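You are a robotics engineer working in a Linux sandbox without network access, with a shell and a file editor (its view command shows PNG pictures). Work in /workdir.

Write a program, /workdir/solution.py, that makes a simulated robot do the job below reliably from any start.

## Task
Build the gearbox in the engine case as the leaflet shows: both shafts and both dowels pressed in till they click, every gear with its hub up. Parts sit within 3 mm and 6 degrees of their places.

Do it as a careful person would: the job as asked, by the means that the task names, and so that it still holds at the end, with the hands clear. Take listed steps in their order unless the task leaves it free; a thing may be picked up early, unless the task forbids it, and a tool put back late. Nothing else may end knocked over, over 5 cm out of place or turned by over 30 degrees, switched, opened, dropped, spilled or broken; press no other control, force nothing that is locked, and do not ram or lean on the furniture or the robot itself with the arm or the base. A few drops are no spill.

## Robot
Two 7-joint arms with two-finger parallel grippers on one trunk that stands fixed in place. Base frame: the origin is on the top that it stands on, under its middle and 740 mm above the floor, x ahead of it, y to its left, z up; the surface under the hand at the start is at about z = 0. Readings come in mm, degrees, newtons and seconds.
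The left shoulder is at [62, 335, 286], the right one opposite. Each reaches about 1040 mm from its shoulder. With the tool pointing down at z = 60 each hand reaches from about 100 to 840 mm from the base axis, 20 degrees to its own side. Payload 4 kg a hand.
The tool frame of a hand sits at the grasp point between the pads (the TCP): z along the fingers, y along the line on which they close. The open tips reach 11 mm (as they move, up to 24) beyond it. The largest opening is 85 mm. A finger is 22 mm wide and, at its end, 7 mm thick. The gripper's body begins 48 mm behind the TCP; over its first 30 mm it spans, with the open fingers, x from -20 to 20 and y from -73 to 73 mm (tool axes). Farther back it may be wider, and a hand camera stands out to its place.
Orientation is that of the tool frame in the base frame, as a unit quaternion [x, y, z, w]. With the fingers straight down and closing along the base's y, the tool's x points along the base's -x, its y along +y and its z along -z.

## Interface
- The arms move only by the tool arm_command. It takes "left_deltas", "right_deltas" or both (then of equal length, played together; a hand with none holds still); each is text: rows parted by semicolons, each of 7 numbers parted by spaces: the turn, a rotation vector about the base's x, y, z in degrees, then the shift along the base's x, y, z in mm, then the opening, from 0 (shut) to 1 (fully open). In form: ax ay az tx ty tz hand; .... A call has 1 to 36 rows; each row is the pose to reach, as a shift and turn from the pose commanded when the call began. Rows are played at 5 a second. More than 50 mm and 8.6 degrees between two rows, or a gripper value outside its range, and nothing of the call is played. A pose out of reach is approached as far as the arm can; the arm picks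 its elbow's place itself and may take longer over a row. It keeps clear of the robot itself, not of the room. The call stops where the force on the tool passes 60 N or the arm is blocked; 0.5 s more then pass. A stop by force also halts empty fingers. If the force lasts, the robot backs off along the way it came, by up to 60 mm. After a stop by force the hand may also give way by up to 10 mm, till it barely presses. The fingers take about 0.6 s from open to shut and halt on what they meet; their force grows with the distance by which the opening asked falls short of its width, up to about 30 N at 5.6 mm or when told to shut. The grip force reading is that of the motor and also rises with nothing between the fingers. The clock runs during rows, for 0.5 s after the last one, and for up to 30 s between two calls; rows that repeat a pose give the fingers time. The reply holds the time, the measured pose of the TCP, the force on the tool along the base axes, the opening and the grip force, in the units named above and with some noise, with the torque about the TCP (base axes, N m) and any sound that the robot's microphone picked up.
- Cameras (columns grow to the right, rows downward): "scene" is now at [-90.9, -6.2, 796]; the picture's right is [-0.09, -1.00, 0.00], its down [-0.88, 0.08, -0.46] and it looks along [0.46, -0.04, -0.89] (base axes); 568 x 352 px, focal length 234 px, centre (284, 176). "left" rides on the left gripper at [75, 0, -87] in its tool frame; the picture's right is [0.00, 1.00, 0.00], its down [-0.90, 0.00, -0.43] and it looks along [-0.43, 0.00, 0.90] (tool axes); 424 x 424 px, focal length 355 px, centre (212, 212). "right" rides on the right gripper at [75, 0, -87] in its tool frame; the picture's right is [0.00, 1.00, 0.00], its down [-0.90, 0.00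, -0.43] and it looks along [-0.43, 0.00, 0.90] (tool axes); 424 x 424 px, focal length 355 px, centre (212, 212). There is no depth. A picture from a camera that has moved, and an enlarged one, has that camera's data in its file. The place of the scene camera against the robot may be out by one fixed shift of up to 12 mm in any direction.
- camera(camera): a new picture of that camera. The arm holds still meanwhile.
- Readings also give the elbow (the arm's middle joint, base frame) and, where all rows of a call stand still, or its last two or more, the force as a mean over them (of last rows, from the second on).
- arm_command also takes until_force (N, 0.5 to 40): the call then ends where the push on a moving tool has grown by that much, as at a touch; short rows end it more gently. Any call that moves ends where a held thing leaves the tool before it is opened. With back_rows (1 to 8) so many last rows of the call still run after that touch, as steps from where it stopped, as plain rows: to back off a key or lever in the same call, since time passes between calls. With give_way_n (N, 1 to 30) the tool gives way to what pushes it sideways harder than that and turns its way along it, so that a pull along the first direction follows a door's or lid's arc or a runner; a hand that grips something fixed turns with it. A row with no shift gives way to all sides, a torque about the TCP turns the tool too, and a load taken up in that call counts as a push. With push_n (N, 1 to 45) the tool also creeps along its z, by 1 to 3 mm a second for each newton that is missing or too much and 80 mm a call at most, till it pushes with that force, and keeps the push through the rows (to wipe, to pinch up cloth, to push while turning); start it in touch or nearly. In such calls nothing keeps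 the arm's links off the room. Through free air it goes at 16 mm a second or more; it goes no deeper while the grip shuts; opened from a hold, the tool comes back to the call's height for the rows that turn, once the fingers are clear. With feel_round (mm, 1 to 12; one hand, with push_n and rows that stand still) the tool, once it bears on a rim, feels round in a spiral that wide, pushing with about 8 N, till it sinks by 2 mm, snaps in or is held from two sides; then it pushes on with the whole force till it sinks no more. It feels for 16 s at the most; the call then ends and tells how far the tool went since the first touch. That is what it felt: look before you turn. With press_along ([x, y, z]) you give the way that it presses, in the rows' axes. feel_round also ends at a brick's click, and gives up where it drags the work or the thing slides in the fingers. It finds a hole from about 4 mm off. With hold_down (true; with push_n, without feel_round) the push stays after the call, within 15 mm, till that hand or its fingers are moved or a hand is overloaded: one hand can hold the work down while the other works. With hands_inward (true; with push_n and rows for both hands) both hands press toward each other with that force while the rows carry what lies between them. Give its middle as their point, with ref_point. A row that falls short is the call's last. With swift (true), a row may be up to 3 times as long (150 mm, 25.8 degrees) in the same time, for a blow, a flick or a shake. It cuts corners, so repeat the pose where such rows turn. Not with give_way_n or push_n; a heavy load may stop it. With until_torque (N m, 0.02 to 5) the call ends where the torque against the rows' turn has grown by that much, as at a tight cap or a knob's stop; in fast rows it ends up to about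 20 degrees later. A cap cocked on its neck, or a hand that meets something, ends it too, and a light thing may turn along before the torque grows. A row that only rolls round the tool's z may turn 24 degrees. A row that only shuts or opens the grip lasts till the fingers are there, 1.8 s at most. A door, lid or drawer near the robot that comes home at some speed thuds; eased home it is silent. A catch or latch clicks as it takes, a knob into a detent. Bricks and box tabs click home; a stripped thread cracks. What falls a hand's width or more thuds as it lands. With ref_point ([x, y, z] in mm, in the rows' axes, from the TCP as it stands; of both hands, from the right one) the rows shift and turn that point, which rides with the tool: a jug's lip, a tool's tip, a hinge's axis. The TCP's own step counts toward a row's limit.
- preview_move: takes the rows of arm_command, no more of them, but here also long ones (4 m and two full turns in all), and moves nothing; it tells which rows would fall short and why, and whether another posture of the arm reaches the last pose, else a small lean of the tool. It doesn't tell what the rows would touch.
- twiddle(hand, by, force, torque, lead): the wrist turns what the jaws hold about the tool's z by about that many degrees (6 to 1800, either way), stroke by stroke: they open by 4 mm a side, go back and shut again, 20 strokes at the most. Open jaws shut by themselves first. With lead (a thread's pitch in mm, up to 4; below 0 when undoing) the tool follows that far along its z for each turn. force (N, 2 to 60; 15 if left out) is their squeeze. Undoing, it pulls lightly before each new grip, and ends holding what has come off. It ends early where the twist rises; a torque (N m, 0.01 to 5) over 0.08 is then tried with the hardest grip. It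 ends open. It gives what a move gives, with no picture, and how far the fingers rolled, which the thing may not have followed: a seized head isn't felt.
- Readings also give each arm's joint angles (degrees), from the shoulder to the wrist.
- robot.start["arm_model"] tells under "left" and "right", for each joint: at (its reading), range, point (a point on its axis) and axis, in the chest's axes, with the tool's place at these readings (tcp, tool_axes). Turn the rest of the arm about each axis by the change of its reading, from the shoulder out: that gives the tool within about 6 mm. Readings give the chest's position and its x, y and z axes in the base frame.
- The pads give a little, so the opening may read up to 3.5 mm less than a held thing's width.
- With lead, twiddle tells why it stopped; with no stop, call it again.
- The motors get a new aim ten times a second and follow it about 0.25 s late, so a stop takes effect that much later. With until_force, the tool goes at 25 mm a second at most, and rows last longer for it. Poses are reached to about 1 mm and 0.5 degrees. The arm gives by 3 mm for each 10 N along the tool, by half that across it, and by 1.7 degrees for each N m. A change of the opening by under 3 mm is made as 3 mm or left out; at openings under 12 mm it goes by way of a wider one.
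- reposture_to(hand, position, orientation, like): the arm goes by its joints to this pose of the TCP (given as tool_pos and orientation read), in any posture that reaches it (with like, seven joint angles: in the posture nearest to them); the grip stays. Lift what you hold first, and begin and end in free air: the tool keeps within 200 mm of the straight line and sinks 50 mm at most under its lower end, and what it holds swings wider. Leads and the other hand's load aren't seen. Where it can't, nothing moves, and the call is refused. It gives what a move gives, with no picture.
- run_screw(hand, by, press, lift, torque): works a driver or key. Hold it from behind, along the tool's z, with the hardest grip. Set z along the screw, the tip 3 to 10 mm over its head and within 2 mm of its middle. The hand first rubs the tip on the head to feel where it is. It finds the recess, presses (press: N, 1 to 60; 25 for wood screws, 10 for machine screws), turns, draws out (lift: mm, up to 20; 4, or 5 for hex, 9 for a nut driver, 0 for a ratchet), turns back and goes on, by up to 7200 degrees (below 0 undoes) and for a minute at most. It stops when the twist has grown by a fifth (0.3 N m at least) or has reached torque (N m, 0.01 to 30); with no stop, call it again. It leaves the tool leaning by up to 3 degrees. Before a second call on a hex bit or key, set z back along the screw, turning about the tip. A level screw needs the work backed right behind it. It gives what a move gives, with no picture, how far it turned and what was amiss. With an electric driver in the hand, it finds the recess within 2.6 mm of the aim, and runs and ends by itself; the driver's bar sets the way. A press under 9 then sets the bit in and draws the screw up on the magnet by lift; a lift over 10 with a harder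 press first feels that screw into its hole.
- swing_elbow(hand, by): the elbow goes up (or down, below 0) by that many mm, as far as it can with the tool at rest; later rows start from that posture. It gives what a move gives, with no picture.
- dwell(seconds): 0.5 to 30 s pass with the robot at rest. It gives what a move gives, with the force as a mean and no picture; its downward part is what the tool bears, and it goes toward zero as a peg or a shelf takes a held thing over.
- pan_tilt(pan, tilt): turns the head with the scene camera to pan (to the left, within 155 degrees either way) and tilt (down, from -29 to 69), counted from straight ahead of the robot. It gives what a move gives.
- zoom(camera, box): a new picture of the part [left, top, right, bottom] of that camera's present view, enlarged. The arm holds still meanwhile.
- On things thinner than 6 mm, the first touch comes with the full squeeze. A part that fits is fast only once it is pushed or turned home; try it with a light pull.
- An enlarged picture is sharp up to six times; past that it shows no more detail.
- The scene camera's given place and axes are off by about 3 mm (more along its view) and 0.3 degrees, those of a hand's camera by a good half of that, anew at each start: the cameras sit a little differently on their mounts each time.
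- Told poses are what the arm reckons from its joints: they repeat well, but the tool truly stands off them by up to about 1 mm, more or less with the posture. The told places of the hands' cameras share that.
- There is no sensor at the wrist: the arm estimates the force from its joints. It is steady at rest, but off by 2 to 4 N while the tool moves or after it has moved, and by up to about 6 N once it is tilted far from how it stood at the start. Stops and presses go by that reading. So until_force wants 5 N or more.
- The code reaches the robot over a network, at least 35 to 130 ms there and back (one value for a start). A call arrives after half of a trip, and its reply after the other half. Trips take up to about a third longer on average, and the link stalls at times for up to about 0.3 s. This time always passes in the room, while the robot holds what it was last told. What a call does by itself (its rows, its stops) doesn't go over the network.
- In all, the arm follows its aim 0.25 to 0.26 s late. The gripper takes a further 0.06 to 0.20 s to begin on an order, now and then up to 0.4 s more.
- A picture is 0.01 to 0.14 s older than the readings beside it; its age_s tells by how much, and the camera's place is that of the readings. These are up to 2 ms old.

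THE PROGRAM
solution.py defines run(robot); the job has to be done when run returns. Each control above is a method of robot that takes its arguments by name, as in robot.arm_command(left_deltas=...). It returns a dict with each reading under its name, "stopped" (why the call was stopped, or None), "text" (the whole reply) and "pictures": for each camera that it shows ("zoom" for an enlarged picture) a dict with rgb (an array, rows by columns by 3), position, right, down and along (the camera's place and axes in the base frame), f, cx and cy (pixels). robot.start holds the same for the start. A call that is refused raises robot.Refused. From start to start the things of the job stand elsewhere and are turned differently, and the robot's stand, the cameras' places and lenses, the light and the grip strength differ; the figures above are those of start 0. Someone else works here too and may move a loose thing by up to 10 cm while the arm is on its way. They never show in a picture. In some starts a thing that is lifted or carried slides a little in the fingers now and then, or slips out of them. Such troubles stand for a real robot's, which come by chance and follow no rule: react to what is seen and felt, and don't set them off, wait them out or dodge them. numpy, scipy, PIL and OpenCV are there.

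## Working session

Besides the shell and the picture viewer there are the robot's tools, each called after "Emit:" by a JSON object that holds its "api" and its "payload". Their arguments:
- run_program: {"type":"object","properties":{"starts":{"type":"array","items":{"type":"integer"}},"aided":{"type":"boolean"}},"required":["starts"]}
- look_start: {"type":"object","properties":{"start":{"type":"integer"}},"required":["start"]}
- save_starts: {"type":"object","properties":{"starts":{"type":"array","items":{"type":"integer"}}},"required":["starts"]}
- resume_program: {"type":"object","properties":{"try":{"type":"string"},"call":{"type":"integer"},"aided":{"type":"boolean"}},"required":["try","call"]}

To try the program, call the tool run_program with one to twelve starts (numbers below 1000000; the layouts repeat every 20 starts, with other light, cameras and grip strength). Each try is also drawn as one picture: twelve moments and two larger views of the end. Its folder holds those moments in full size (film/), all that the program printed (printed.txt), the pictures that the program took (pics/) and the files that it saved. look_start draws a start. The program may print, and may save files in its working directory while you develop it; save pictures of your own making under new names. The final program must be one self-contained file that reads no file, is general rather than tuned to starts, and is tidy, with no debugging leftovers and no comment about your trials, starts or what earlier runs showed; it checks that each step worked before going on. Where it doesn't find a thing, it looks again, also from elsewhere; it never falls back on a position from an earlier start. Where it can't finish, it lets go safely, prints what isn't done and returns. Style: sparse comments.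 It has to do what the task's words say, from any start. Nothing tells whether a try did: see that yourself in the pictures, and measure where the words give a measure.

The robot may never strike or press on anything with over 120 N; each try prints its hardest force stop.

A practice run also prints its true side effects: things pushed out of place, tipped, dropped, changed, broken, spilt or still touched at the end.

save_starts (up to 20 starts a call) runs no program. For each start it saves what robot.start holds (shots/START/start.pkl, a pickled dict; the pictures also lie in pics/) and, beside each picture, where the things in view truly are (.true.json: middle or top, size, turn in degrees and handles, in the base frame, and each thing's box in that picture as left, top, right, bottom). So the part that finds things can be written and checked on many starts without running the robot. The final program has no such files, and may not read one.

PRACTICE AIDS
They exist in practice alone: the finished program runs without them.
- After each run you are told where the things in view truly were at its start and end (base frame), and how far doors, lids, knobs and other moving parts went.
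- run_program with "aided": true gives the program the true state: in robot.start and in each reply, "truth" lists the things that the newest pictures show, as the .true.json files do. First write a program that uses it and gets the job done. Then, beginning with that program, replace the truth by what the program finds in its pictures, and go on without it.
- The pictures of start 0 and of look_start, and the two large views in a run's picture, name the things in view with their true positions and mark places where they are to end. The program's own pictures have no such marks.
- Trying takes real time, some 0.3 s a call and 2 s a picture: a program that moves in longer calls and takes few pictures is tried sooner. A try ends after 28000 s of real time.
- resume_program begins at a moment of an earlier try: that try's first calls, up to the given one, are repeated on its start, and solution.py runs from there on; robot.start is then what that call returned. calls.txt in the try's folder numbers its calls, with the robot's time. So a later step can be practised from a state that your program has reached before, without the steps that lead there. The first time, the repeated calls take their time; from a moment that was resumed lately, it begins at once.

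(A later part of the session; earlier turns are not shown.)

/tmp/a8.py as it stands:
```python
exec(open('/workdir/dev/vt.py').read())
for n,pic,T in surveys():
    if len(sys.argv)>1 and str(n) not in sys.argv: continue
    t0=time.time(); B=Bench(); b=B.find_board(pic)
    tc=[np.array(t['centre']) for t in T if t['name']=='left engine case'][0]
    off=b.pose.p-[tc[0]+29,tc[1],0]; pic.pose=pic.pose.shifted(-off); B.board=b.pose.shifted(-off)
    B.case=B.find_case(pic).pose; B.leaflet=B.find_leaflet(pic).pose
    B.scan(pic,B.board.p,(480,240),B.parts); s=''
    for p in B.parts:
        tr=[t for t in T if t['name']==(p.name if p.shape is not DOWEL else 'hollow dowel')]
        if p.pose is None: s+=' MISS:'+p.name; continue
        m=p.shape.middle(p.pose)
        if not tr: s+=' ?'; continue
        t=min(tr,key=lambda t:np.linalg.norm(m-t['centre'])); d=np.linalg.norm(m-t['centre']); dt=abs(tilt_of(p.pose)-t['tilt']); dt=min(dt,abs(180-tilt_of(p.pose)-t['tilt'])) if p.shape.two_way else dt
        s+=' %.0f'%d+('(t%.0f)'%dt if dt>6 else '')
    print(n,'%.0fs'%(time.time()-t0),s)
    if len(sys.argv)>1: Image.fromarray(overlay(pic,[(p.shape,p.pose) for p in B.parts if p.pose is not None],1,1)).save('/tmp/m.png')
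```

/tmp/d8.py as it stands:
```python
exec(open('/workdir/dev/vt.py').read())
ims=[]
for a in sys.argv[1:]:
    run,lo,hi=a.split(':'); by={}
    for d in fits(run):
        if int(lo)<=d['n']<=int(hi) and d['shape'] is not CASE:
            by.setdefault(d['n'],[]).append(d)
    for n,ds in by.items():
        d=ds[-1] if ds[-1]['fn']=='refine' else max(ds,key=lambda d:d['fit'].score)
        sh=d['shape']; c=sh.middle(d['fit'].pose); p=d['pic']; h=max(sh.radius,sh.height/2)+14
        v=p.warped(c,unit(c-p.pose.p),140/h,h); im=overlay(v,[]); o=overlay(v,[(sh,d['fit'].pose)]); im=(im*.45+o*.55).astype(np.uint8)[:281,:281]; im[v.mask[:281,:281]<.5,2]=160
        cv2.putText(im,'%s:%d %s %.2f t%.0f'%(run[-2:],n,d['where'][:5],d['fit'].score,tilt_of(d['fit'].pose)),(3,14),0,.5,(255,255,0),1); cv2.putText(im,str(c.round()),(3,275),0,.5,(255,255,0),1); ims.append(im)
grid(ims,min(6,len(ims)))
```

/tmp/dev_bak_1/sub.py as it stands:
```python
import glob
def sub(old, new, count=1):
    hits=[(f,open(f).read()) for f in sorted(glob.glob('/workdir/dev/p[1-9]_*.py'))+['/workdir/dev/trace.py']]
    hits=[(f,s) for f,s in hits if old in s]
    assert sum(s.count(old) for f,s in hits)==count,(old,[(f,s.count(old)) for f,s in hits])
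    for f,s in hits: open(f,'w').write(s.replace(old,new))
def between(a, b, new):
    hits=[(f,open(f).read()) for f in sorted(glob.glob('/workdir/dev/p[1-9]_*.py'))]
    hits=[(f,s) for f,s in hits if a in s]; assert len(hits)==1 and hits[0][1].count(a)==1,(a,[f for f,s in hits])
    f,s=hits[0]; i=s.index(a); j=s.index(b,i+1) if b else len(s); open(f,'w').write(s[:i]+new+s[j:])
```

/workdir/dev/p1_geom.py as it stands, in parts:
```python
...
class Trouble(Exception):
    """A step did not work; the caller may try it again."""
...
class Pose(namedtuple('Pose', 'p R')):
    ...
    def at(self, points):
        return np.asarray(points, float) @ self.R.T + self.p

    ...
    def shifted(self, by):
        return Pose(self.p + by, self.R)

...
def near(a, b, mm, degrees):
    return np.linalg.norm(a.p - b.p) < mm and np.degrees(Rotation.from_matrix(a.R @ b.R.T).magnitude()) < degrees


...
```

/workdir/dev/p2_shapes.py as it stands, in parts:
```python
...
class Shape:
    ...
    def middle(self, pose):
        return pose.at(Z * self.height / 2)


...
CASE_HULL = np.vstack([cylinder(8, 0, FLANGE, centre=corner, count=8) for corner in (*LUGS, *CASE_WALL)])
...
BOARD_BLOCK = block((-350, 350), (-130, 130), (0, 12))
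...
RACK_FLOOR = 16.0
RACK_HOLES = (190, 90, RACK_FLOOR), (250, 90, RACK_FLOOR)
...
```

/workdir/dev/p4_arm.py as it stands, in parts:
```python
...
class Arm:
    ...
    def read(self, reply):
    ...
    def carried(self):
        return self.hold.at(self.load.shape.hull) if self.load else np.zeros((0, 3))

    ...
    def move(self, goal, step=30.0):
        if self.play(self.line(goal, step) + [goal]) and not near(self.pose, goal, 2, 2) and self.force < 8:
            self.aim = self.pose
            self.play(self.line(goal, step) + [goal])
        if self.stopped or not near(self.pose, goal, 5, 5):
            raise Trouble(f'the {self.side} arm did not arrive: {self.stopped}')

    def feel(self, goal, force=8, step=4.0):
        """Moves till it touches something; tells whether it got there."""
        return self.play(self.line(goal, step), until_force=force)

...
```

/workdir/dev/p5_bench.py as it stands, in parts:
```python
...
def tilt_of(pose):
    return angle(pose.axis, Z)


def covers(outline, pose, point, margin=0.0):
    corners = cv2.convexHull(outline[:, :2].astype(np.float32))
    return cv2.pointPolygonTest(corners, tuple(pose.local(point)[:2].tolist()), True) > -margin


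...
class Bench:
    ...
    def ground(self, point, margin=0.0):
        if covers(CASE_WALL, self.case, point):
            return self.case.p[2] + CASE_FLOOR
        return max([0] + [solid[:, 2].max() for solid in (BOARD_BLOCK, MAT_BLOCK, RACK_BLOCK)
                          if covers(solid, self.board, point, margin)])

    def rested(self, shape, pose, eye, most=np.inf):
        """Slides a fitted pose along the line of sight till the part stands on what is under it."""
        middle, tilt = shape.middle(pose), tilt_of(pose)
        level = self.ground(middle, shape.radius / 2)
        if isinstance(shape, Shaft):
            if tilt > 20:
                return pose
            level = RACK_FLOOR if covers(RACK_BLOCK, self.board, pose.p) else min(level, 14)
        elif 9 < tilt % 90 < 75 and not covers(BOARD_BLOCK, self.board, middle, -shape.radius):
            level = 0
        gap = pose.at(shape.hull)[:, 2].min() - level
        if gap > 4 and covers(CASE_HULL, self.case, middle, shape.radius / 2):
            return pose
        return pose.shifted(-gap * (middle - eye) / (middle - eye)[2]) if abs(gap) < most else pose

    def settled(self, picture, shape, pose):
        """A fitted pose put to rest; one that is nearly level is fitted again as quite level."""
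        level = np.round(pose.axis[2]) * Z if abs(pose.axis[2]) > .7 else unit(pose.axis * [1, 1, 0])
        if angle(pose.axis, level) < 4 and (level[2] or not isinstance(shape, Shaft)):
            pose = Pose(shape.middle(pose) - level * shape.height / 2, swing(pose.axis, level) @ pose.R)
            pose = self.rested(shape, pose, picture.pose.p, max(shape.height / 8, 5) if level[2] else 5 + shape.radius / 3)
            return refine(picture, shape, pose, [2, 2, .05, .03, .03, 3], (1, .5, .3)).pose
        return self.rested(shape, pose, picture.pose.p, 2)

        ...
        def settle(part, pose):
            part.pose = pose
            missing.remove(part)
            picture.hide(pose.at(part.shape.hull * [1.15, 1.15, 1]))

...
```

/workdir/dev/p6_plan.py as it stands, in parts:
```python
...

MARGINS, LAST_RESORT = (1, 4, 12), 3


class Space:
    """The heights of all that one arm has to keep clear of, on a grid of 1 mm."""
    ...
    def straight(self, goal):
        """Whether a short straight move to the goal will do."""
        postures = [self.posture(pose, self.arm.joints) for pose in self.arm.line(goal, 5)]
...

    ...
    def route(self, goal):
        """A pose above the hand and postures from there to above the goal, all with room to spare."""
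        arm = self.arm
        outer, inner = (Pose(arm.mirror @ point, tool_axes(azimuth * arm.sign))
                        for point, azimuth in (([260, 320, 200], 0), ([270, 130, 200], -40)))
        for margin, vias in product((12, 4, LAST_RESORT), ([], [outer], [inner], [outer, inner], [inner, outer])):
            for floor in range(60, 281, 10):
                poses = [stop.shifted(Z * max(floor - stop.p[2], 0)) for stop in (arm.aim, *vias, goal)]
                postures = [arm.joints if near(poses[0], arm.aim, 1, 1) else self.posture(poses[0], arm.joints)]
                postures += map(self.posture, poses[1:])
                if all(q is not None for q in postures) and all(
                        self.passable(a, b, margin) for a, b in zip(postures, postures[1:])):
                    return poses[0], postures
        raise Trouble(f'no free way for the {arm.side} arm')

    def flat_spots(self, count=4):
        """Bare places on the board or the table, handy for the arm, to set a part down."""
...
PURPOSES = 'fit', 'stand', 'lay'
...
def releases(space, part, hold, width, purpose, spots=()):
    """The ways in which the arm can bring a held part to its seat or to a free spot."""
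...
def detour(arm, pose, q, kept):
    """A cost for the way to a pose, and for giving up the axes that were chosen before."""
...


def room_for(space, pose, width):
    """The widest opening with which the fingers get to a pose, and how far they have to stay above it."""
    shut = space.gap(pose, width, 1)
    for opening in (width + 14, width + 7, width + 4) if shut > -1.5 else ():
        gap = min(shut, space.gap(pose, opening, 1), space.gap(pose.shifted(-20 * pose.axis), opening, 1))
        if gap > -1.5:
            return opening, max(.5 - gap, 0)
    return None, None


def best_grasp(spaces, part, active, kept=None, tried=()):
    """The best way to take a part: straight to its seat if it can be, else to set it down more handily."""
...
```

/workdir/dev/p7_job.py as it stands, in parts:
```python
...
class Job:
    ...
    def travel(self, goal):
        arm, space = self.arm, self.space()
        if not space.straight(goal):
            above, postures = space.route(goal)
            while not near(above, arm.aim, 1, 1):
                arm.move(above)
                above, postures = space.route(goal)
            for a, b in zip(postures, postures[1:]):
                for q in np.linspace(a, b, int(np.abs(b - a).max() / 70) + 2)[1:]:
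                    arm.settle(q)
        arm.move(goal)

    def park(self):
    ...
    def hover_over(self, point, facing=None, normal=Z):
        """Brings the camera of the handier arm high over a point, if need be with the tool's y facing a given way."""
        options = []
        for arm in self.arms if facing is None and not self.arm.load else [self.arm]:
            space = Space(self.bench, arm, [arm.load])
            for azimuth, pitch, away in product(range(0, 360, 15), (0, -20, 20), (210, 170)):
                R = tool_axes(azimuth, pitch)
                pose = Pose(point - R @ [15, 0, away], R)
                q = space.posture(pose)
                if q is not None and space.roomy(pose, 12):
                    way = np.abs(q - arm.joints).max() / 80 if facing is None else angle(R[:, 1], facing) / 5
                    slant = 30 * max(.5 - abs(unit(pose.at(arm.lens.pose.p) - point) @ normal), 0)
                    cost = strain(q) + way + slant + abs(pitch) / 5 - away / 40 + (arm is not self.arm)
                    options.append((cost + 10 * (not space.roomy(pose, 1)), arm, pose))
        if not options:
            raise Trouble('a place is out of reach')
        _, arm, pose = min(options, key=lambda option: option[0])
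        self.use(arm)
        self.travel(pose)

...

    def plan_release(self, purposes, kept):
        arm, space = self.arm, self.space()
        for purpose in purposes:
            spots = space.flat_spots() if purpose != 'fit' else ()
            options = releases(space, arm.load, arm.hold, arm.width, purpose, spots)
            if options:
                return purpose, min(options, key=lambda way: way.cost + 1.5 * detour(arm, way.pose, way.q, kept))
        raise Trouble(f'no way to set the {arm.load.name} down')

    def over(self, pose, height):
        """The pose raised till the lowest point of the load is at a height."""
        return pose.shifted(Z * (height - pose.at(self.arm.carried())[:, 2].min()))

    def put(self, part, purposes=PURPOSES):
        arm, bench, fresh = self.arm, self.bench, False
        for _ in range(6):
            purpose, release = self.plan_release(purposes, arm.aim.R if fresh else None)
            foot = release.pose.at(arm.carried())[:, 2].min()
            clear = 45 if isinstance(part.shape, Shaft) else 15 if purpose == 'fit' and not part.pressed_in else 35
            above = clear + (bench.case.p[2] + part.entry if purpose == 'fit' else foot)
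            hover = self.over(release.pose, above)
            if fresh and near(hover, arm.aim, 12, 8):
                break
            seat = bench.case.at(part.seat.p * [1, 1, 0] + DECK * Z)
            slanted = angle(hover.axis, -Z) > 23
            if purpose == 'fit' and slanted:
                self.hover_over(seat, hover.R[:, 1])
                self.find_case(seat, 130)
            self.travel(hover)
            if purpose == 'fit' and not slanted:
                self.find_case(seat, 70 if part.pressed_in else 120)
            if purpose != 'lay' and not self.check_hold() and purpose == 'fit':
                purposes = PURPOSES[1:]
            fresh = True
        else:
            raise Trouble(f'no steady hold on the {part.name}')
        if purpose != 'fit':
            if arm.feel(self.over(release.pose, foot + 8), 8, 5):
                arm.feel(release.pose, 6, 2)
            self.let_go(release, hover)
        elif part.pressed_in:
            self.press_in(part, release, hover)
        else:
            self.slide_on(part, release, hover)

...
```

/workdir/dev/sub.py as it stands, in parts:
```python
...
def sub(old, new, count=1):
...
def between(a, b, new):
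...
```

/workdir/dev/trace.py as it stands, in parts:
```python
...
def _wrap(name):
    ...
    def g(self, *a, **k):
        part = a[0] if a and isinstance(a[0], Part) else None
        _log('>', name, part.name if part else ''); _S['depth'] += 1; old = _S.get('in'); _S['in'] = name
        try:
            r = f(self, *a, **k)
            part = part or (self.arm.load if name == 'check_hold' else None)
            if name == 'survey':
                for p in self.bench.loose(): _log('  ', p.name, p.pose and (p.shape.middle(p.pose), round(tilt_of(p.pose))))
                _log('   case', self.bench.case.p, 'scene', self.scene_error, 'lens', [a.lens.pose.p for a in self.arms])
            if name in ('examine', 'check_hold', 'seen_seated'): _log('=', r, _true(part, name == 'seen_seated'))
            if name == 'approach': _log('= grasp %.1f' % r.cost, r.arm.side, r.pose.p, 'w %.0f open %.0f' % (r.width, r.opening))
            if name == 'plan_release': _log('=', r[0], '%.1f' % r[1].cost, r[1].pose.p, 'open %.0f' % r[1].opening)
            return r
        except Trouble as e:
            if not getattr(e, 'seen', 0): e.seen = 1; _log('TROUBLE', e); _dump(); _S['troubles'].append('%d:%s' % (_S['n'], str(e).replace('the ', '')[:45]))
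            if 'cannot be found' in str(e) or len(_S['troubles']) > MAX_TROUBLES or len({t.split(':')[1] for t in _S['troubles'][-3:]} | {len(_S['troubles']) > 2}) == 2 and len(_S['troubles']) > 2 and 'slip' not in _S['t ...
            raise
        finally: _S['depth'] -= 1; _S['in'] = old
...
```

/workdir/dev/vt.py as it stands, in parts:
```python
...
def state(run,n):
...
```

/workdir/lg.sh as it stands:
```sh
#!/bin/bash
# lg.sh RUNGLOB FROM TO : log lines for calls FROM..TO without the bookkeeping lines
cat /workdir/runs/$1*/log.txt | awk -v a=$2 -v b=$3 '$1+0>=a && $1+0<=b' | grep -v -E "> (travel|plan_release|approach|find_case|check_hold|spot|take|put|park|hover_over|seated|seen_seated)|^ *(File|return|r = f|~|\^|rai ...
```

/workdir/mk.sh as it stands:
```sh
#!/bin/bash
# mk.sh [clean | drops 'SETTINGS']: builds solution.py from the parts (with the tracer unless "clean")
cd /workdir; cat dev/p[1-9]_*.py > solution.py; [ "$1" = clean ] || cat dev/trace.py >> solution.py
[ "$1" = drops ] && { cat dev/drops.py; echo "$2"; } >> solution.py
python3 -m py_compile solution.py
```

```bash
cd /workdir; cat > /tmp/ed8.py <<'E'
exec(open('/workdir/dev/sub.py').read())
between("""        middle, tilt = shape.middle(pose), tilt_of(pose)
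""","""    def settled(""",'''        middle, tilt = shape.middle(pose), tilt_of(pose)
        level = self.ground(middle, shape.radius / 2)
        if isinstance(shape, Shaft):
            foot = eye + (pose.p - eye) * (RACK_FLOOR - eye[2]) / (pose.p - eye)[2]
            in_rack = np.linalg.norm(self.board.at(RACK_HOLES) - foot, axis=1).min() < 5
            level = RACK_FLOOR if in_rack else self.ground(pose.p)
        elif 9 < tilt % 90 < 75 and not covers(BOARD_BLOCK, self.board, middle, -shape.radius):
            level = 0
        gap = pose.at(shape.hull)[:, 2].min() - level
        if isinstance(shape, Shaft) and tilt > 20:
            gap, most = min(0, *(point[2] - self.ground(point, -3) for point in pose.at(shape.hull))), np.inf
        if gap > 4 and covers(CASE_HULL, self.case, middle, shape.radius / 2):
            return pose
        return pose.shifted(-gap * (middle - eye) / (middle - eye)[2]) if abs(gap) < most else pose

''')
between("    def plan_release(self","    def over(self",'''    def plan_release(self, purposes, kept):
        """The purpose, the release and a pose to hover at above it."""
        arm, space, part = self.arm, self.space(), self.arm.load
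        for purpose in purposes:
            options = releases(space, part, arm.hold, arm.width, purpose, space.flat_spots() if purpose != 'fit' else ())
            for release in sorted(options, key=lambda way: way.cost + 1.5 * detour(arm, way.pose, way.q, kept))[:5]:
                clear = 45 if isinstance(part.shape, Shaft) else 15 if purpose == 'fit' and not part.pressed_in else 35
                hover = release.pose.shifted(clear * Z)
                if purpose == 'fit':
                    hover = self.over(hover, self.bench.case.p[2] + part.entry + clear)
                if space.straight(hover) or space.route(hover):
                    return purpose, release, hover
        raise Trouble(f'no way to set the {part.name} down')

''')
sub("""            purpose, release = self.plan_release(purposes, arm.aim.R if fresh else None)
            foot = release.pose.at(arm.carried())[:, 2].min()
            clear = 45 if isinstance(part.shape, Shaft) else 15 if purpose == 'fit' and not part.pressed_in else 35
            above = clear + (bench.case.p[2] + part.entry if purpose == 'fit' else foot)
            hover = self.over(release.pose, above)
""","""            purpose, release, hover = self.plan_release(purposes, arm.aim.R if fresh else None)
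""")
sub("arm.feel(self.over(release.pose, foot + 8), 8, 5)","arm.feel(release.pose.shifted(8 * Z), 8, 5)")
sub("""        raise Trouble(f'no free way for the {arm.side} arm')
""","""        return None
""")
sub("""        if not space.straight(goal):
            above, postures = space.route(goal)
            while not near(above, arm.aim, 1, 1):
                arm.move(above)
                above, postures = space.route(goal)
            for a, b in zip(postures, postures[1:]):
                for q in np.linspace(a, b, int(np.abs(b - a).max() / 70) + 2)[1:]:
                    arm.settle(q)
        arm.move(goal)
""","""        postures = []
        while not postures and not space.straight(goal):
            route = space.route(goal)
            if not route:
                raise Trouble(f'no free way for the {arm.side} arm')
            if near(route.start, arm.aim, 1, 1):
                postures = route.postures
            else:
                arm.move(route.start)
        for a, b in zip(postures, postures[1:]):
            for q in np.linspace(a, b, int(np.abs(b - a).max() / 70) + 2)[1:]:
                arm.settle(q)
        arm.move(goal)
""")
sub("return poses[0], postures","return Route(poses[0], postures)")
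sub("MARGINS, LAST_RESORT = (1, 4, 12), 3\n","MARGINS, LAST_RESORT = (1, 4, 12), 3\nRoute = namedtuple('Route', 'start postures')\n")
sub("""        _, arm, pose = min(options, key=lambda option: option[0])
""","""        _, arm, pose = min(options, key=lambda option: option[0])
""")
E
python3 /tmp/ed8.py; python3 /tmp/d8.py 028_start71:105:108 028_start70:64:68; cat > /tmp/e11.py <<'E'
exec(open('/workdir/dev/vt.py').read())
job=state('028_start71',108); b=job.bench; part=b.parts[0]; print(part.shape.middle(part.pose)); part.pose=b.rested(part.shape,part.pose,np.array([400,0,350.]),2); print(part.shape.middle(part.pose),part.pose.axis)
t=time.time(); g=best_grasp([Space(b,a,[part]) for a in job.arms],part,job.arm); print(g,time.time()-t)
job=state('028_start70',204); t=time.time(); r=job.plan_release(PURPOSES,None); print(r[0],r[1].cost,r[2],time.time()-t)
E
python3 /tmp/e11.py
```

```text
[421.6  -37.36  14.69]
[421.18 -36.64  21.17] [ 0.99 -0.07 -0.12]
Grasp(cost=np.float64(4.908395429912158), arm=<__main__.Arm object at 0x7f9cbf2f9450>, pose=Pose(p=array([421.17, -36.64,  39.68]), R=array([[-1.  ,  0.07,  0.  ],
       [ 0.07,  1.  , -0.  ],
       [-0.  ,  0.  , -1.  ]])), width=16.4, opening=30.4) 1.7930316925048828
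stand 8.774754508420848 Pose(p=array([ 311.93, -133.81,  112.19]), R=array([[ 0.01,  0.26,  0.97],
       [ 0.  , -0.97,  0.26],
       [ 1.  ,  0.  , -0.02]])) 0.44214534759521484
```

View /tmp/m.png

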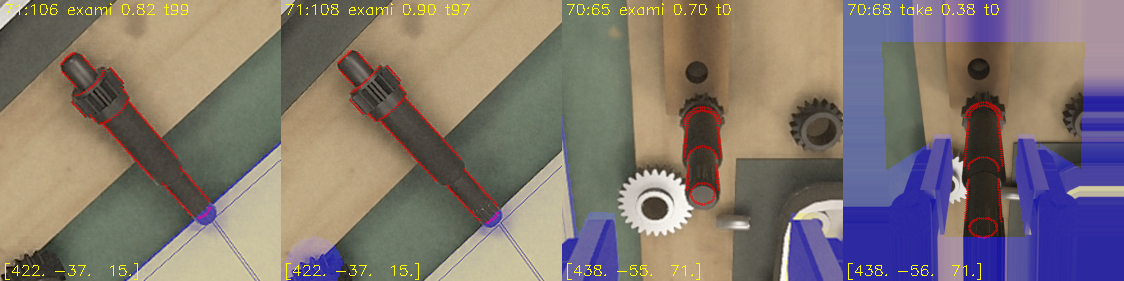

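```bash
cd /workdir; sed -i "s/if name == 'plan_release': _log('=', r\[0\]/if name == 'plan_release': _log('=', r[0]/" dev/trace.py; python3 /tmp/a8.py 21 25;  ./mk.sh drops "$(cat /tmp/shaft.txt)"
```

```text
21 6s  1 1 1 1 1 1 1 1 1 1 1 1
25 9s  1 1 1 1 1 1 1 2 1 1 1 1
```

Emit:
{"api": "run_program", "payload": {"starts": [70,71,76,77,78,79], "aided": true}}

```text
start 70: the program ran to its end; ended at 270 s after 134 calls; force stops 0; side effects: none; picture: runs/029_start70/film.png
truly, at the start (base frame, mm): largest silver gear middle [194.0, 416.0, 14.0], turned -166.0 degrees; small black gear middle [366.0, -44.0, 20.0], turned 77.0 degrees; large silver gear middle [367.0, 342.0, 20.0], turned 32.0 degrees; middle black gear middle [177.0, -195.0, 8.0], turned -22.0 degrees; small silver gear middle [467.0, 8.0, 20.0], turned 98.0 degrees; large black gear middle [197.0, 84.0, 8.0], turned 83.0 degrees; smallest silver gear middle [183.0, 323.0, 8.0], turned -14.0 degrees; bronze bush middle [298.0, -233.0, 18.0], turned 85.0 degrees; black main shaft middle [440.0, -80.0, 71.0], turned -90.0 degrees; silver countershaft middle [440.0, -140.0, 71.0], turned -90.0 degrees; hollow dowel middle [416.0, 24.0, 19.0], turned -85.0 degrees; hollow dowel middle [507.0, 175.0, 5.0], turned -47.0 degrees; left engine case middle [321.0, 110.0, 27.0], turned -90.0 degrees; gearbox parts board middle [350.0, 110.0, 15.0], turned -90.0 degrees; orange shop t-shirt middle [408.0, 683.0, 44.0], its own corners (two of the hem, then the upper outer ends) [[400.0, 777.0, 3.0], [426.0, 673.0, 2.0], [279.0, 764.0, 12.0], [467.0, 752.0, 1.0]], the middle of its top edge [376.0, 573.0, 5.0], 12% lying open; gearbox leaflet middle [625.0, 110.0, 133.0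], turned -90.0 degrees
truly, at the end (base frame, mm): largest silver gear middle [194.0, 416.0, 14.0], turned -166.0 degrees; small black gear middle [366.0, -44.0, 20.0], turned 77.0 degrees; large silver gear middle [367.0, 342.0, 20.0], turned 32.0 degrees; middle black gear middle [177.0, -195.0, 8.0], turned -22.0 degrees; small silver gear middle [467.0, 8.0, 20.0], turned 98.0 degrees; large black gear middle [197.0, 84.0, 8.0], turned 83.0 degrees; smallest silver gear middle [183.0, 323.0, 8.0], turned -14.0 degrees; bronze bush middle [298.0, -233.0, 18.0], turned 85.0 degrees; black main shaft middle [325.0, 88.0, 75.0], turned 86.0 degrees; silver countershaft middle [325.0, 47.0, 75.0], turned -20.0 degrees; hollow dowel middle [416.0, 24.0, 19.0], turned -85.0 degrees; orange shop t-shirt middle [408.0, 683.0, 44.0], its own corners (two of the hem, then the upper outer ends) [[400.0, 777.0, 3.0], [426.0, 673.0, 2.0], [279.0, 764.0, 12.0], [467.0, 752.0, 1.0]], the middle of its top edge [376.0, 573.0, 5.0], 12% lying open
Not fitted: largest silver gear, large silver gear, small black gear, small silver gear, middle black gear, smallest silver gear, large black gear, bronze bush, first dowel, second dowel
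fitted 2, 134 calls, sim 270 s, real 163 s ['48:drop black main sha', '48:dropped', '95:drop silver counter', '95:dropped']

start 71: the program ran to its end; ended at 463 s after 259 calls; force stops 0; side effects: none; picture: runs/029_start71/film.png
truly, at the start (base frame, mm): largest silver gear middle [153.0, 183.0, 16.0], turned -11.0 degrees; small black gear middle [429.0, -122.0, 20.0], turned 14.0 degrees; large silver gear middle [418.0, 202.0, 20.0], turned -14.0 degrees; middle black gear middle [153.0, -327.0, 14.0], turned -57.0 degrees; small silver gear middle [295.0, 157.0, 20.0], turned -172.0 degrees; large black gear middle [148.0, 12.0, 14.0], turned -152.0 degrees; smallest silver gear middle [192.0, 294.0, 20.0], turned -18.0 degrees; bronze bush middle [439.0, -320.0, 12.0], turned -21.0 degrees; black main shaft middle [390.0, -230.0, 71.0], turned -90.0 degrees; silver countershaft middle [390.0, -290.0, 71.0], turned -90.0 degrees; hollow dowel middle [382.0, -190.0, 17.0], turned -30.0 degrees; gearbox leaflet middle [575.0, -40.0, 133.0], turned -90.0 degrees; gearbox parts board middle [300.0, -40.0, 15.0], turned -90.0 degrees; left engine case middle [271.0, -40.0, 27.0], turned -90.0 degrees; orange shop t-shirt middle [357.0, 533.0, 44.0], its own corners (two of the hem, then the upper outer ends) [[349.0, 627.0, 3.0], [376.0, 523.0, 2.0], [229.0, 614.0, 12.0], [417.0, 602.0, 1.0]], the middle of its top edge [326.0, 423.0, 5.0], 12% lying open
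truly, at the end (base frame, mm): largest silver gear middle [153.0, 183.0, 16.0], turned -11.0 degrees; small black gear middle [429.0, -122.0, 20.0], turned 14.0 degrees; large silver gear middle [418.0, 202.0, 20.0], turned -14.0 degrees; middle black gear middle [152.0, -327.0, 14.0], turned -57.0 degrees; small silver gear middle [295.0, 157.0, 20.0], turned -172.0 degrees; large black gear middle [147.0, 12.0, 14.0], turned -152.0 degrees; smallest silver gear middle [192.0, 294.0, 20.0], turned -18.0 degrees; black main shaft middle [275.0, -62.0, 75.0], turned 41.0 degrees; silver countershaft middle [275.0, -102.0, 74.0], turned 162.0 degrees; orange shop t-shirt middle [357.0, 533.0, 44.0], its own corners (two of the hem, then the upper outer ends) [[349.0, 627.0, 3.0], [376.0, 523.0, 2.0], [229.0, 614.0, 12.0], [417.0, 602.0, 1.0]], the middle of its top edge [326.0, 423.0, 5.0], 12% lying open
Not fitted: largest silver gear, large silver gear, small black gear, small silver gear, middle black gear, smallest silver gear, large black gear, bronze bush, first dowel, second dowel
fitted 2, 259 calls, sim 463 s, real 257 s ['92:drop black main sha', '92:dropped', '179:drop silver counter', '179:dropped', '237:silver countershaft did not click', '243:silver countershaft did not click']

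start 76: the program ran to its end; ended at 182 s after 104 calls; force stops 0; side effects: none; picture: runs/029_start76/film.png
truly, at the start (base frame, mm): largest silver gear middle [213.0, 366.0, 18.0], turned -88.0 degrees; small black gear middle [454.0, -16.0, 20.0], turned 43.0 degrees; large silver gear middle [422.0, 423.0, 16.0], turned 99.0 degrees; middle black gear middle [244.0, -270.0, 20.0], turned 43.0 degrees; small silver gear middle [444.0, 275.0, 20.0], turned 70.0 degrees; large black gear middle [190.0, 36.0, 8.0], turned -127.0 degrees; smallest silver gear middle [188.0, 186.0, 8.0], turned -170.0 degrees; bronze bush middle [401.0, -267.0, 18.0], turned -117.0 degrees; black main shaft middle [440.0, -130.0, 71.0], turned -90.0 degrees; silver countershaft middle [440.0, -190.0, 71.0], turned -90.0 degrees; hollow dowel middle [431.0, 169.0, 17.0], turned 168.0 degrees; hollow dowel middle [477.0, -167.0, 17.0], turned -112.0 degrees; gearbox leaflet middle [615.0, 54.0, 133.0], turned -90.0 degrees; left engine case middle [321.0, 60.0, 27.0], turned -90.0 degrees; gearbox parts board middle [350.0, 60.0, 15.0], turned -90.0 degrees; orange shop t-shirt middle [408.0, 633.0, 44.0], its own corners (two of the hem, then the upper outer ends) [[400.0, 727.0, 3.0], [426.0, 623.0, 2.0], [279.0, 714.0, 12.0], [467.0, 702.0, 1.0]], the middle of its top edge [376.0, 523.0, 5.0], 12% lying open
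truly, at the end (base frame, mm): largest silver gear middle [213.0, 366.0, 18.0], turned -88.0 degrees; small black gear middle [454.0, -16.0, 20.0], turned 43.0 degrees; large silver gear middle [422.0, 423.0, 16.0], turned 99.0 degrees; middle black gear middle [244.0, -270.0, 20.0], turned 43.0 degrees; small silver gear middle [444.0, 275.0, 20.0], turned 70.0 degrees; large black gear middle [190.0, 36.0, 8.0], turned -127.0 degrees; smallest silver gear middle [188.0, 186.0, 8.0], turned -170.0 degrees; black main shaft middle [325.0, 38.0, 75.0], turned -28.0 degrees; silver countershaft middle [294.0, -89.0, 36.0], turned 178.0 degrees; hollow dowel middle [431.0, 169.0, 17.0], turned 168.0 degrees; orange shop t-shirt middle [408.0, 633.0, 44.0], its own corners (two of the hem, then the upper outer ends) [[400.0, 727.0, 3.0], [426.0, 623.0, 2.0], [279.0, 714.0, 12.0], [467.0, 702.0, 1.0]], the middle of its top edge [376.0, 523.0, 5.0], 12% lying open
IndexError: list index out of range
fitted 1, 104 calls, sim 182 s, real 119 s ['36:drop black main sha', '36:dropped', '86:drop silver counter', '86:dropped']

start 77: the program ran to its end; ended at 377 s after 206 calls; force stops 0; side effects: none; picture: runs/029_start77/film.png
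truly, at the start (base frame, mm): largest silver gear middle [196.0, 332.0, 15.0], turned -67.0 degrees; small black gear middle [387.0, -125.0, 20.0], turned -11.0 degrees; large silver gear middle [449.0, 409.0, 20.0], turned 75.0 degrees; middle black gear middle [245.0, -266.0, 20.0], turned -80.0 degrees; small silver gear middle [447.0, 172.0, 20.0], turned -84.0 degrees; large black gear middle [202.0, -105.0, 14.0], turned 71.0 degrees; smallest silver gear middle [242.0, 217.0, 20.0], turned 98.0 degrees; bronze bush middle [360.0, -254.0, 18.0], turned 88.0 degrees; black main shaft middle [440.0, -130.0, 71.0], turned -90.0 degrees; silver countershaft middle [440.0, -190.0, 71.0], turned -90.0 degrees; hollow dowel middle [392.0, -166.0, 17.0], turned -10.0 degrees; hollow dowel middle [468.0, -52.0, 17.0], turned 104.0 degrees; gearbox leaflet middle [609.0, 140.0, 133.0], turned -92.0 degrees; left engine case middle [321.0, 60.0, 27.0], turned -90.0 degrees; gearbox parts board middle [350.0, 60.0, 15.0], turned -90.0 degrees; orange shop t-shirt middle [408.0, 633.0, 44.0], its own corners (two of the hem, then the upper outer ends) [[400.0, 727.0, 3.0], [426.0, 623.0, 2.0], [279.0, 714.0, 12.0], [467.0, 702.0, 1.0]], the middle of its top edge [376.0, 523.0, 5.0], 12% lying open
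truly, at the end (base frame, mm): largest silver gear middle [196.0, 332.0, 15.0], turned -67.0 degrees; small black gear middle [387.0, -125.0, 20.0], turned -11.0 degrees; large silver gear middle [449.0, 409.0, 20.0], turned 75.0 degrees; middle black gear middle [245.0, -266.0, 20.0], turned -80.0 degrees; small silver gear middle [447.0, 172.0, 20.0], turned -84.0 degrees; large black gear middle [202.0, -105.0, 14.0], turned 71.0 degrees; smallest silver gear middle [242.0, 217.0, 20.0], turned 98.0 degrees; bronze bush middle [360.0, -254.0, 18.0], turned 88.0 degrees; black main shaft middle [325.0, 38.0, 75.0], turned -143.0 degrees; silver countershaft middle [325.0, -3.0, 75.0], turned 127.0 degrees; orange shop t-shirt middle [408.0, 633.0, 44.0], its own corners (two of the hem, then the upper outer ends) [[400.0, 727.0, 3.0], [426.0, 623.0, 2.0], [279.0, 714.0, 12.0], [467.0, 702.0, 1.0]], the middle of its top edge [376.0, 523.0, 5.0], 12% lying open
Not fitted: largest silver gear, large silver gear, small black gear, small silver gear, middle black gear, smallest silver gear, large black gear, bronze bush, first dowel, second dowel
fitted 2, 206 calls, sim 377 s, real 239 s ['39:drop black main sha', '39:dropped', '94:drop silver counter', '94:dropped', '145:silver countershaft is not between fingers', '166:silver countershaft is not between fingers']

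start 78: the program ran to its end; ended at 267 s after 139 calls; force stops 0; side effects: none; picture: runs/029_start78/film.png
truly, at the start (base frame, mm): largest silver gear middle [133.0, 94.0, 8.0], turned 89.0 degrees; small black gear middle [336.0, -205.0, 20.0], turned -117.0 degrees; large silver gear middle [294.0, 284.0, 20.0], turned 123.0 degrees; middle black gear middle [213.0, -361.0, 20.0], turned -105.0 degrees; small silver gear middle [389.0, 42.0, 20.0], turned -95.0 degrees; large black gear middle [146.0, -215.0, 8.0], turned -166.0 degrees; smallest silver gear middle [226.0, 195.0, 20.0], turned -138.0 degrees; bronze bush middle [354.0, -417.0, 6.0], turned 80.0 degrees; black main shaft middle [390.0, -230.0, 71.0], turned -90.0 degrees; silver countershaft middle [390.0, -290.0, 71.0], turned -90.0 degrees; hollow dowel middle [438.0, 58.0, 5.0], turned -164.0 degrees; hollow dowel middle [454.0, 161.0, 5.0], turned 63.0 degrees; gearbox leaflet middle [575.0, -40.0, 133.0], turned -90.0 degrees; left engine case middle [271.0, -40.0, 27.0], turned -90.0 degrees; gearbox parts board middle [300.0, -40.0, 15.0], turned -90.0 degrees
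truly, at the end (base frame, mm): largest silver gear middle [133.0, 94.0, 8.0], turned 89.0 degrees; small black gear middle [336.0, -205.0, 20.0], turned -117.0 degrees; large silver gear middle [294.0, 284.0, 20.0], turned 123.0 degrees; middle black gear middle [213.0, -361.0, 20.0], turned -105.0 degrees; small silver gear middle [389.0, 42.0, 20.0], turned -95.0 degrees; large black gear middle [146.0, -215.0, 8.0], turned -166.0 degrees; smallest silver gear middle [226.0, 195.0, 20.0], turned -138.0 degrees; bronze bush middle [354.0, -417.0, 6.0], turned 80.0 degrees; black main shaft middle [275.0, -62.0, 75.0], turned 150.0 degrees; silver countershaft middle [275.0, -104.0, 75.0], turned 127.0 degrees; hollow dowel middle [438.0, 58.0, 5.0], turned -164.0 degrees; hollow dowel middle [454.0, 161.0, 5.0], turned 63.0 degrees; orange shop t-shirt middle [357.0, 533.0, 44.0], its own corners (two of the hem, then the upper outer ends) [[349.0, 627.0, 3.0], [376.0, 523.0, 2.0], [229.0, 614.0, 12.0], [417.0, 602.0, 1.0]], the middle of its top edge [326.0, 423.0, 5.0], 12% lying open
Not fitted: largest silver gear, large silver gear, small black gear, small silver gear, middle black gear, smallest silver gear, large black gear, bronze bush, first dowel, second dowel
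fitted 2, 139 calls, sim 267 s, real 163 s ['37:drop black main sha', '37:dropped', '87:drop silver counter', '87:dropped']

start 79: the program ran to its end; ended at 286 s after 152 calls; force stops 0; side effects: none; picture: runs/029_start79/film.png
truly, at the start (base frame, mm): largest silver gear middle [208.0, 175.0, 20.0], turned -15.0 degrees; small black gear middle [446.0, -137.0, 8.0], turned 51.0 degrees; large silver gear middle [253.0, 274.0, 20.0], turned 116.0 degrees; middle black gear middle [191.0, -313.0, 20.0], turned -18.0 degrees; small silver gear middle [354.0, 164.0, 20.0], turned 73.0 degrees; large black gear middle [134.0, -133.0, 8.0], turned 170.0 degrees; smallest silver gear middle [142.0, 252.0, 8.0], turned 105.0 degrees; bronze bush middle [418.0, -365.0, 18.0], turned 115.0 degrees; black main shaft middle [390.0, -230.0, 71.0], turned -90.0 degrees; silver countershaft middle [390.0, -290.0, 71.0], turned -90.0 degrees; hollow dowel middle [407.0, -164.0, 17.0], turned 49.0 degrees; hollow dowel middle [444.0, 122.0, 5.0], turned -107.0 degrees; left engine case middle [271.0, -40.0, 27.0], turned -90.0 degrees; gearbox leaflet middle [575.0, -40.0, 133.0], turned -90.0 degrees; gearbox parts board middle [300.0, -40.0, 15.0], turned -90.0 degrees
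truly, at the end (base frame, mm): largest silver gear middle [208.0, 175.0, 20.0], turned -15.0 degrees; small black gear middle [446.0, -137.0, 8.0], turned 51.0 degrees; large silver gear middle [253.0, 274.0, 20.0], turned 116.0 degrees; middle black gear middle [191.0, -313.0, 20.0], turned -18.0 degrees; small silver gear middle [354.0, 164.0, 20.0], turned 73.0 degrees; large black gear middle [134.0, -133.0, 8.0], turned 170.0 degrees; smallest silver gear middle [142.0, 252.0, 8.0], turned 105.0 degrees; black main shaft middle [275.0, -62.0, 75.0], turned 155.0 degrees; silver countershaft middle [275.0, -103.0, 75.0], turned -169.0 degrees; hollow dowel middle [444.0, 122.0, 5.0], turned -107.0 degrees; orange shop t-shirt middle [357.0, 533.0, 44.0], its own corners (two of the hem, then the upper outer ends) [[349.0, 627.0, 3.0], [376.0, 523.0, 2.0], [229.0, 614.0, 12.0], [417.0, 602.0, 1.0]], the middle of its top edge [326.0, 423.0, 5.0], 12% lying open
Not fitted: largest silver gear, large silver gear, small black gear, small silver gear, middle black gear, smallest silver gear, large black gear, bronze bush, first dowel, second dowel
fitted 2, 152 calls, sim 286 s, real 168 s ['38:drop black main sha', '38:dropped', '91:drop silver counter', '91:dropped']
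```

```bash
cd /workdir; tail -12 runs/029_start76/log.txt | cut -c1-200; ./lg.sh 029_start71 196 252 170 | grep -v "rep \|> \|array" | cut -c1-150; echo; ./lg.sh 029_start77 112 146 150 | grep -v "rep \|> \|array" | cut -c1-130
```

```text
  File "solution.py", line 1866, in g
    r = f(self, *a, **k)
  File "solution.py", line 1399, in survey
    self.search(part, picture)
    ~~~~~~~~~~~^^^^^^^^^^^^^^^
  File "solution.py", line 1866, in g
    r = f(self, *a, **k)
  File "solution.py", line 1456, in search
    middle = places[len(places) // 2]
             ~~~~~~^^^^^^^^^^^^^^^^^^
IndexError: list index out of range

197 341.9 . arm r [204.2 -71.6 254.2] az150 t0.2 F [-0.4 -0.8 0.1] w 85.3 
198 341.9 ~ find 0.73 [171.4 -69.6 40.8] moved [-29.6 -3.8 20.8] tilt 49.3
198 341.9 = True TRUE [171.0, -71.0, 30.0] t118 err [ 0.4 1.4 10.8]
200 349.1 . arm r [185.8 -65.8 250.3] az195 t0.3 F [1.4 0. 0.1] w 50.3 
201 349.1 ~ find 0.70 [173.4 -70.9 38. ] moved [ 2. -1.3 -2.8] tilt 75.5
201 349.1 = True TRUE [171.0, -71.0, 30.0] t118 err [2.2 0.1 8.9]
204 359.9 . arm r [ 150.2 -474.9 279.7] az-20 t0.2 F [ 0.8 -0.6 -0.4] w 50.3 
208 371.3 . arm l [156.9 -83.1 122.7] az16 t32.2 F [0.6 1.5 1.5] w 50.0 
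209 371.3 ~ find 0.63 [181.1 -67.6 36. ] moved [ 7.9 3.3 -2.9] tilt 95.3
209 371.3 ~ find 0.60 [167.9 -74.4 42.2] moved [-5.7 -2.2 -6.5] tilt 81.2
209 371.3 ~ find 0.70 [170.5 -72.5 37.4] moved [-2.2 -2.9 8.4] tilt 56.3
209 371.3 = True TRUE [171.0, -71.0, 30.0] t118 err [-0.5 -1.5 7.4]
210 382.2 . arm l [157.1 -83.7 140.2] az16 t32.1 F [0. 0.1 1.5] w 29.9 
215 397.0 . arm l [175.3 -70.9 132.9] az199 t6.0 F [-0.1 0.3 0.7] w 29.9 
215 397.0 = grasp 18.6 left [173. -71.7 57.2] w 16 open 30
216 398.6 . arm l [175.5 -71. 77.1] az199 t6.1 F [-0.7 1.5 2.1] w 29.9 
217 398.6 ~ polish 0.56 [172.2 -70.5 37.4] moved [ 1.6 2. -0. ] tilt 56.3
218 400.2 . arm l {'uf': 8} [174.7 -69.4 57.4] az199 t6.1 F [0.4 0.9 1.7] w 29.9 
219 401.4 . arm l [174.8 -69.6 57.3] az199 t6.1 F [0.5 0.8 1.4] w 16.7 
220 403.1 . arm l [174.5 -69.5 97.6] az199 t6.0 F [-0.5 1.6 -1.2] w 16.7 
220 403.1 = fit 1.5 [ 260.4 -107.3 88.3] open 29
221 405.5 . arm l [289.5 -99.5 242.2] az195 t0.3 F [-0.2 -0.8 -0.9] w 16.7 
222 405.5 ~ refine 0.86 [275. -60.8 26.8] moved [ 0.1 1. -0.2] tilt 0.0
223 406.6 . arm l [289.3 -99.6 270.1] az195 t0.3 F [ 0.6 1.2 -1.3] w 16.7 
225 411.8 . arm l [ 260. -107.2 145.7] az195 t50.3 F [ 0. -0.4 0.4] w 16.7 
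226 411.8 ~ polish 0.55 [ 0.6 -0.1 23.9] moved [ 0. -0.1 3.8] tilt 129.9
226 411.8 ~ polish 0.56 [ 2.9 -0.1 25. ] moved [-0. -0. 1.7] tilt 129.9
226 411.8 = True TRUE [281.0, -102.0, 126.0] t176 err [-3.6 -0.6 3.9]
226 411.8 = fit 1.5 [ 257.8 -107.1 90.6] open 29
227 414.2 . arm l {'uf': 8} [ 258.1 -106.7 109.3] az195 t50.3 F [0.4 0.5 0.9] w 16.7 
228 417.7 . arm l {'uf': 8} [ 258. -107.2 94. ] az195 t50.5 F [0.3 1.1 1.7] w 16.7 ['row 14 : FORCE']
229 420.0 . arm l {'uf': 30} [ 259. -108.7 93. ] az195 t51.6 F [-0.1 1.6 23.9] w 16.7 
230 420.7 . arm l [ 257.6 -107.2 93.5] az195 t50.5 F [ 1.4 -0.6 1.5] w 16.7 
231 421.9 . arm l [ 257.8 -107.2 92.6] az195 t49.9 F [-0.2 0.5 1. ] w 29.2 
232 423.8 . arm l [ 258.5 -107.2 203.4] az195 t49.9 F [0. 1.2 0.9] w 29.2 
234 428.3 . arm l [ 275.2 -102.3 179.1] az195 t0.1 F [-0.3 0.2 1.5] w 29.2 
235 429.6 . arm l [ 275.1 -102.3 179. ] az195 t0.1 F [-0.4 0.2 1.5] w 0.0 
236 434.4 . arm l {'uf': 38} [ 276.6 -105.4 152.8] az195 t0.6 F [-0.5 0.5 22.2] w 0.0 
237 435.5 . arm l [ 275.5 -102.3 179.7] az195 t0.0 F [-0.8 0.3 -0.5] w 0.0 
237 435.5 TROUBLE the silver countershaft did not click
238 436.7 . arm l [ 275.5 -102.2 178.8] az195 t0.0 F [-0.7 -0.7 -0.3] w 9.9 
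239 436.7 ~ polish 0.58 [ 272.4 -102.7 82. ] moved [-2.7 -0.2 7.2] tilt 0.3
239 436.7 = True TRUE [275.0, -102.0, 74.0] t180 err [ 0.1 -0.5 0.8]
240 437.7 . arm l [ 275.5 -102.2 178.9] az195 t0.0 F [-0.6 -0.6 -0.3] w 9.9 
241 438.9 . arm l [ 275.5 -102.2 178.8] az195 t0.0 F [-0.7 -0.6 -0.3] w 0.0 
242 443.6 . arm l {'uf': 38} [ 276.6 -105.9 152.7] az195 t0.7 F [-0.4 0.8 21.9] w 0.0 
243 444.7 . arm l [ 275.4 -102.2 180. ] az195 t0.1 F [-1. -0.3 -0.4] w 0.0 
243 444.7 TROUBLE the silver countershaft did not click
244 445.9 . arm l [ 275.4 -102.4 179.5] az195 t0.1 F [-1.1 1. -0.4] w 9.9 
245 445.9 ~ polish 0.57 [ 272.3 -102.6 82.6] moved [-2.8 -0.2 7.7] tilt 0.5
245 445.9 = True TRUE [275.0, -102.0, 74.0] t180 err [ 0.1 -0.5 0.8]
246 446.9 . arm l [ 275.4 -102.4 179.5] az195 t0.1 F [-1.1 1. -0.3] w 9.9 
247 448.1 . arm l [ 275.4 -102.4 179.5] az195 t0.1 F [-1.1 1.1 -0.3] w 0.0 
248 452.8 . arm l {'uf': 38} [ 276.5 -105.5 152.8] az195 t0.8 F [ 0.2 2. 22.9] w 0.0 
249 453.9 . arm l [ 274.8 -102.8 179.4] az195 t0.2 F [0. 1.3 1. ] w 0.0 
252 461.6 . arm l [150. 475.2 280.1] az20 t0.3 F [1. 0.3 1. ] w 0.0 

112 195.5 ~ find 0.42 [404.4 138.1 25.7] moved [-26.1 4.9 7.7] tilt 65.5
112 195.5 ~ find 0.41 [402.9 137.1 38. ] moved [-11.1 8.3 -4.5] tilt 65.9
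112 195.5 ~ find 0.45 [397.1 78.7 82.5] moved [ -0.5 -45.7 15.5] tilt 71.5
112 195.5 = False 
114 204.1 . arm r [358.8 105.5 259.3] az150 t0.2 F [ 0.3 0.3 -1.3] w 85.3 
115 204.1 ~ find 0.54 [396.5 88.3 39.1] moved [ 36. -29.1 14.1] tilt 61.9
115 204.1 ~ find 0.58 [390.8 94.5 55.9] moved [ 44.7 -19. 6.5] tilt 64.3
115 204.1 ~ find 0.58 [387.3 99.3 66. ] moved [ 55.6 -10.3 -8. ] tilt 66.6
115 204.1 = True TRUE [353.0, 116.0, 88.0] t0 err [ 37.8 -21.5 -32.1]
117 217.3 . arm r [389.4 105.6 145.9] az99 t19.5 F [ 0.5 0.7 -0.1] w 51.3 
118 217.3 ~ find 0.75 [419.8 132.2 35.6] moved [ 29. 37.8 -20.3] tilt 106.9
118 217.3 = True TRUE [419.0, 132.0, 36.0] t110 err [ 0.8 0.2 -0.4]
121 230.0 . arm r [419.4 132.3 116. ] az180 t0.2 F [1.8 0.5 0. ] w 29.9 
121 230.0 = grasp 9.0 right [419.8 132.2 54.1] w 16 open 30
122 231.4 . arm r [419.8 131.7 73.7] az180 t0.2 F [ 0.2 1.6 -0.3] w 29.9 
123 231.4 ~ polish 0.63 [419.8 132.4 35.6] moved [-0. 0.2 -0. ] tilt 106.9
124 233.3 . arm r {'uf': 8} [419.6 132.8 53.9] az180 t0.2 F [ 0. 0.7 -1.1] w 29.9 
125 234.7 . arm r [419.6 132.8 53.7] az180 t0.2 F [ 0.1 0.8 -0.6] w 16.8 
126 236.2 . arm r [419.8 132.5 93.8] az180 t0.2 F [ 1.7 1. -1.7] w 16.8 
126 236.2 = lay 3.1 [345. 297.1 39. ] open 29
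127 239.0 . arm r [345. 297. 84.2] az210 t16.9 F [ 0.8 0.5 -2.3] w 16.8 
127 239.0 = lay 3.1 [345. 297.1 39. ] open 29
128 241.8 . arm r {'uf': 8} [344.4 297. 46.6] az210 t16.9 F [ 0.6 0.6 -1.5] w 16.8 
129 243.3 . arm r {'uf': 6} [345. 297.3 39.6] az210 t17.0 F [-0.1 0.2 -0.4] w 16.8 
130 244.5 . arm r [344.8 297.2 38.5] az210 t17.0 F [-0.2 1. 0.6] w 28.7 
131 245.9 . arm r [344.8 297.5 83.8] az210 t17.0 F [-0.4 1. -0.8] w 28.7 
135 258.8 . arm r [ 149.7 -474.8 280.1] az-20 t0.1 F [0.8 0.9 0.8] w 28.7 
138 265.6 . arm l [336.7 292. 231.9] az30 t0.1 F [-1.4 -1.2 -1.2] w 50.5 
139 265.6 ~ find 0.79 [349.7 300.7 32.3] moved [ 0. 0.7 10. ] tilt 80.2
139 265.6 = True TRUE [349.0, 301.0, 21.0] t91 err [ 0.7 -0.3 11.3]
141 272.9 . arm l [369.5 311.4 107.8] az29 t35.4 F [-0.9 -1.1 -0.9] w 30.4 
141 272.9 = grasp 6.4 left [359.2 306. 52.2] w 16 open 30
142 274.2 . arm l [369.2 311.4 68.3] az29 t35.4 F [-0.1 -1.9 -0.1] w 30.4 
143 274.2 ~ polish 0.40 [349.6 300.1 32.3] moved [-0.2 -0.5 0. ] tilt 80.2
144 276.2 . arm l {'uf': 8} [358.7 305.7 51.9] az29 t35.4 F [-0.7 -1.4 -0.6] w 30.4 
145 277.5 . arm l [359.9 305.1 55. ] az29 t35.4 F [-0.7 -0.8 7.7] w 0.0 
145 277.5 TROUBLE the silver countershaft is not between the fingers
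146 279.1 . arm l [360. 305.3 55.1] az29 t35.4 F [-1.9 -0.7 -0.7] w 9.9 
```

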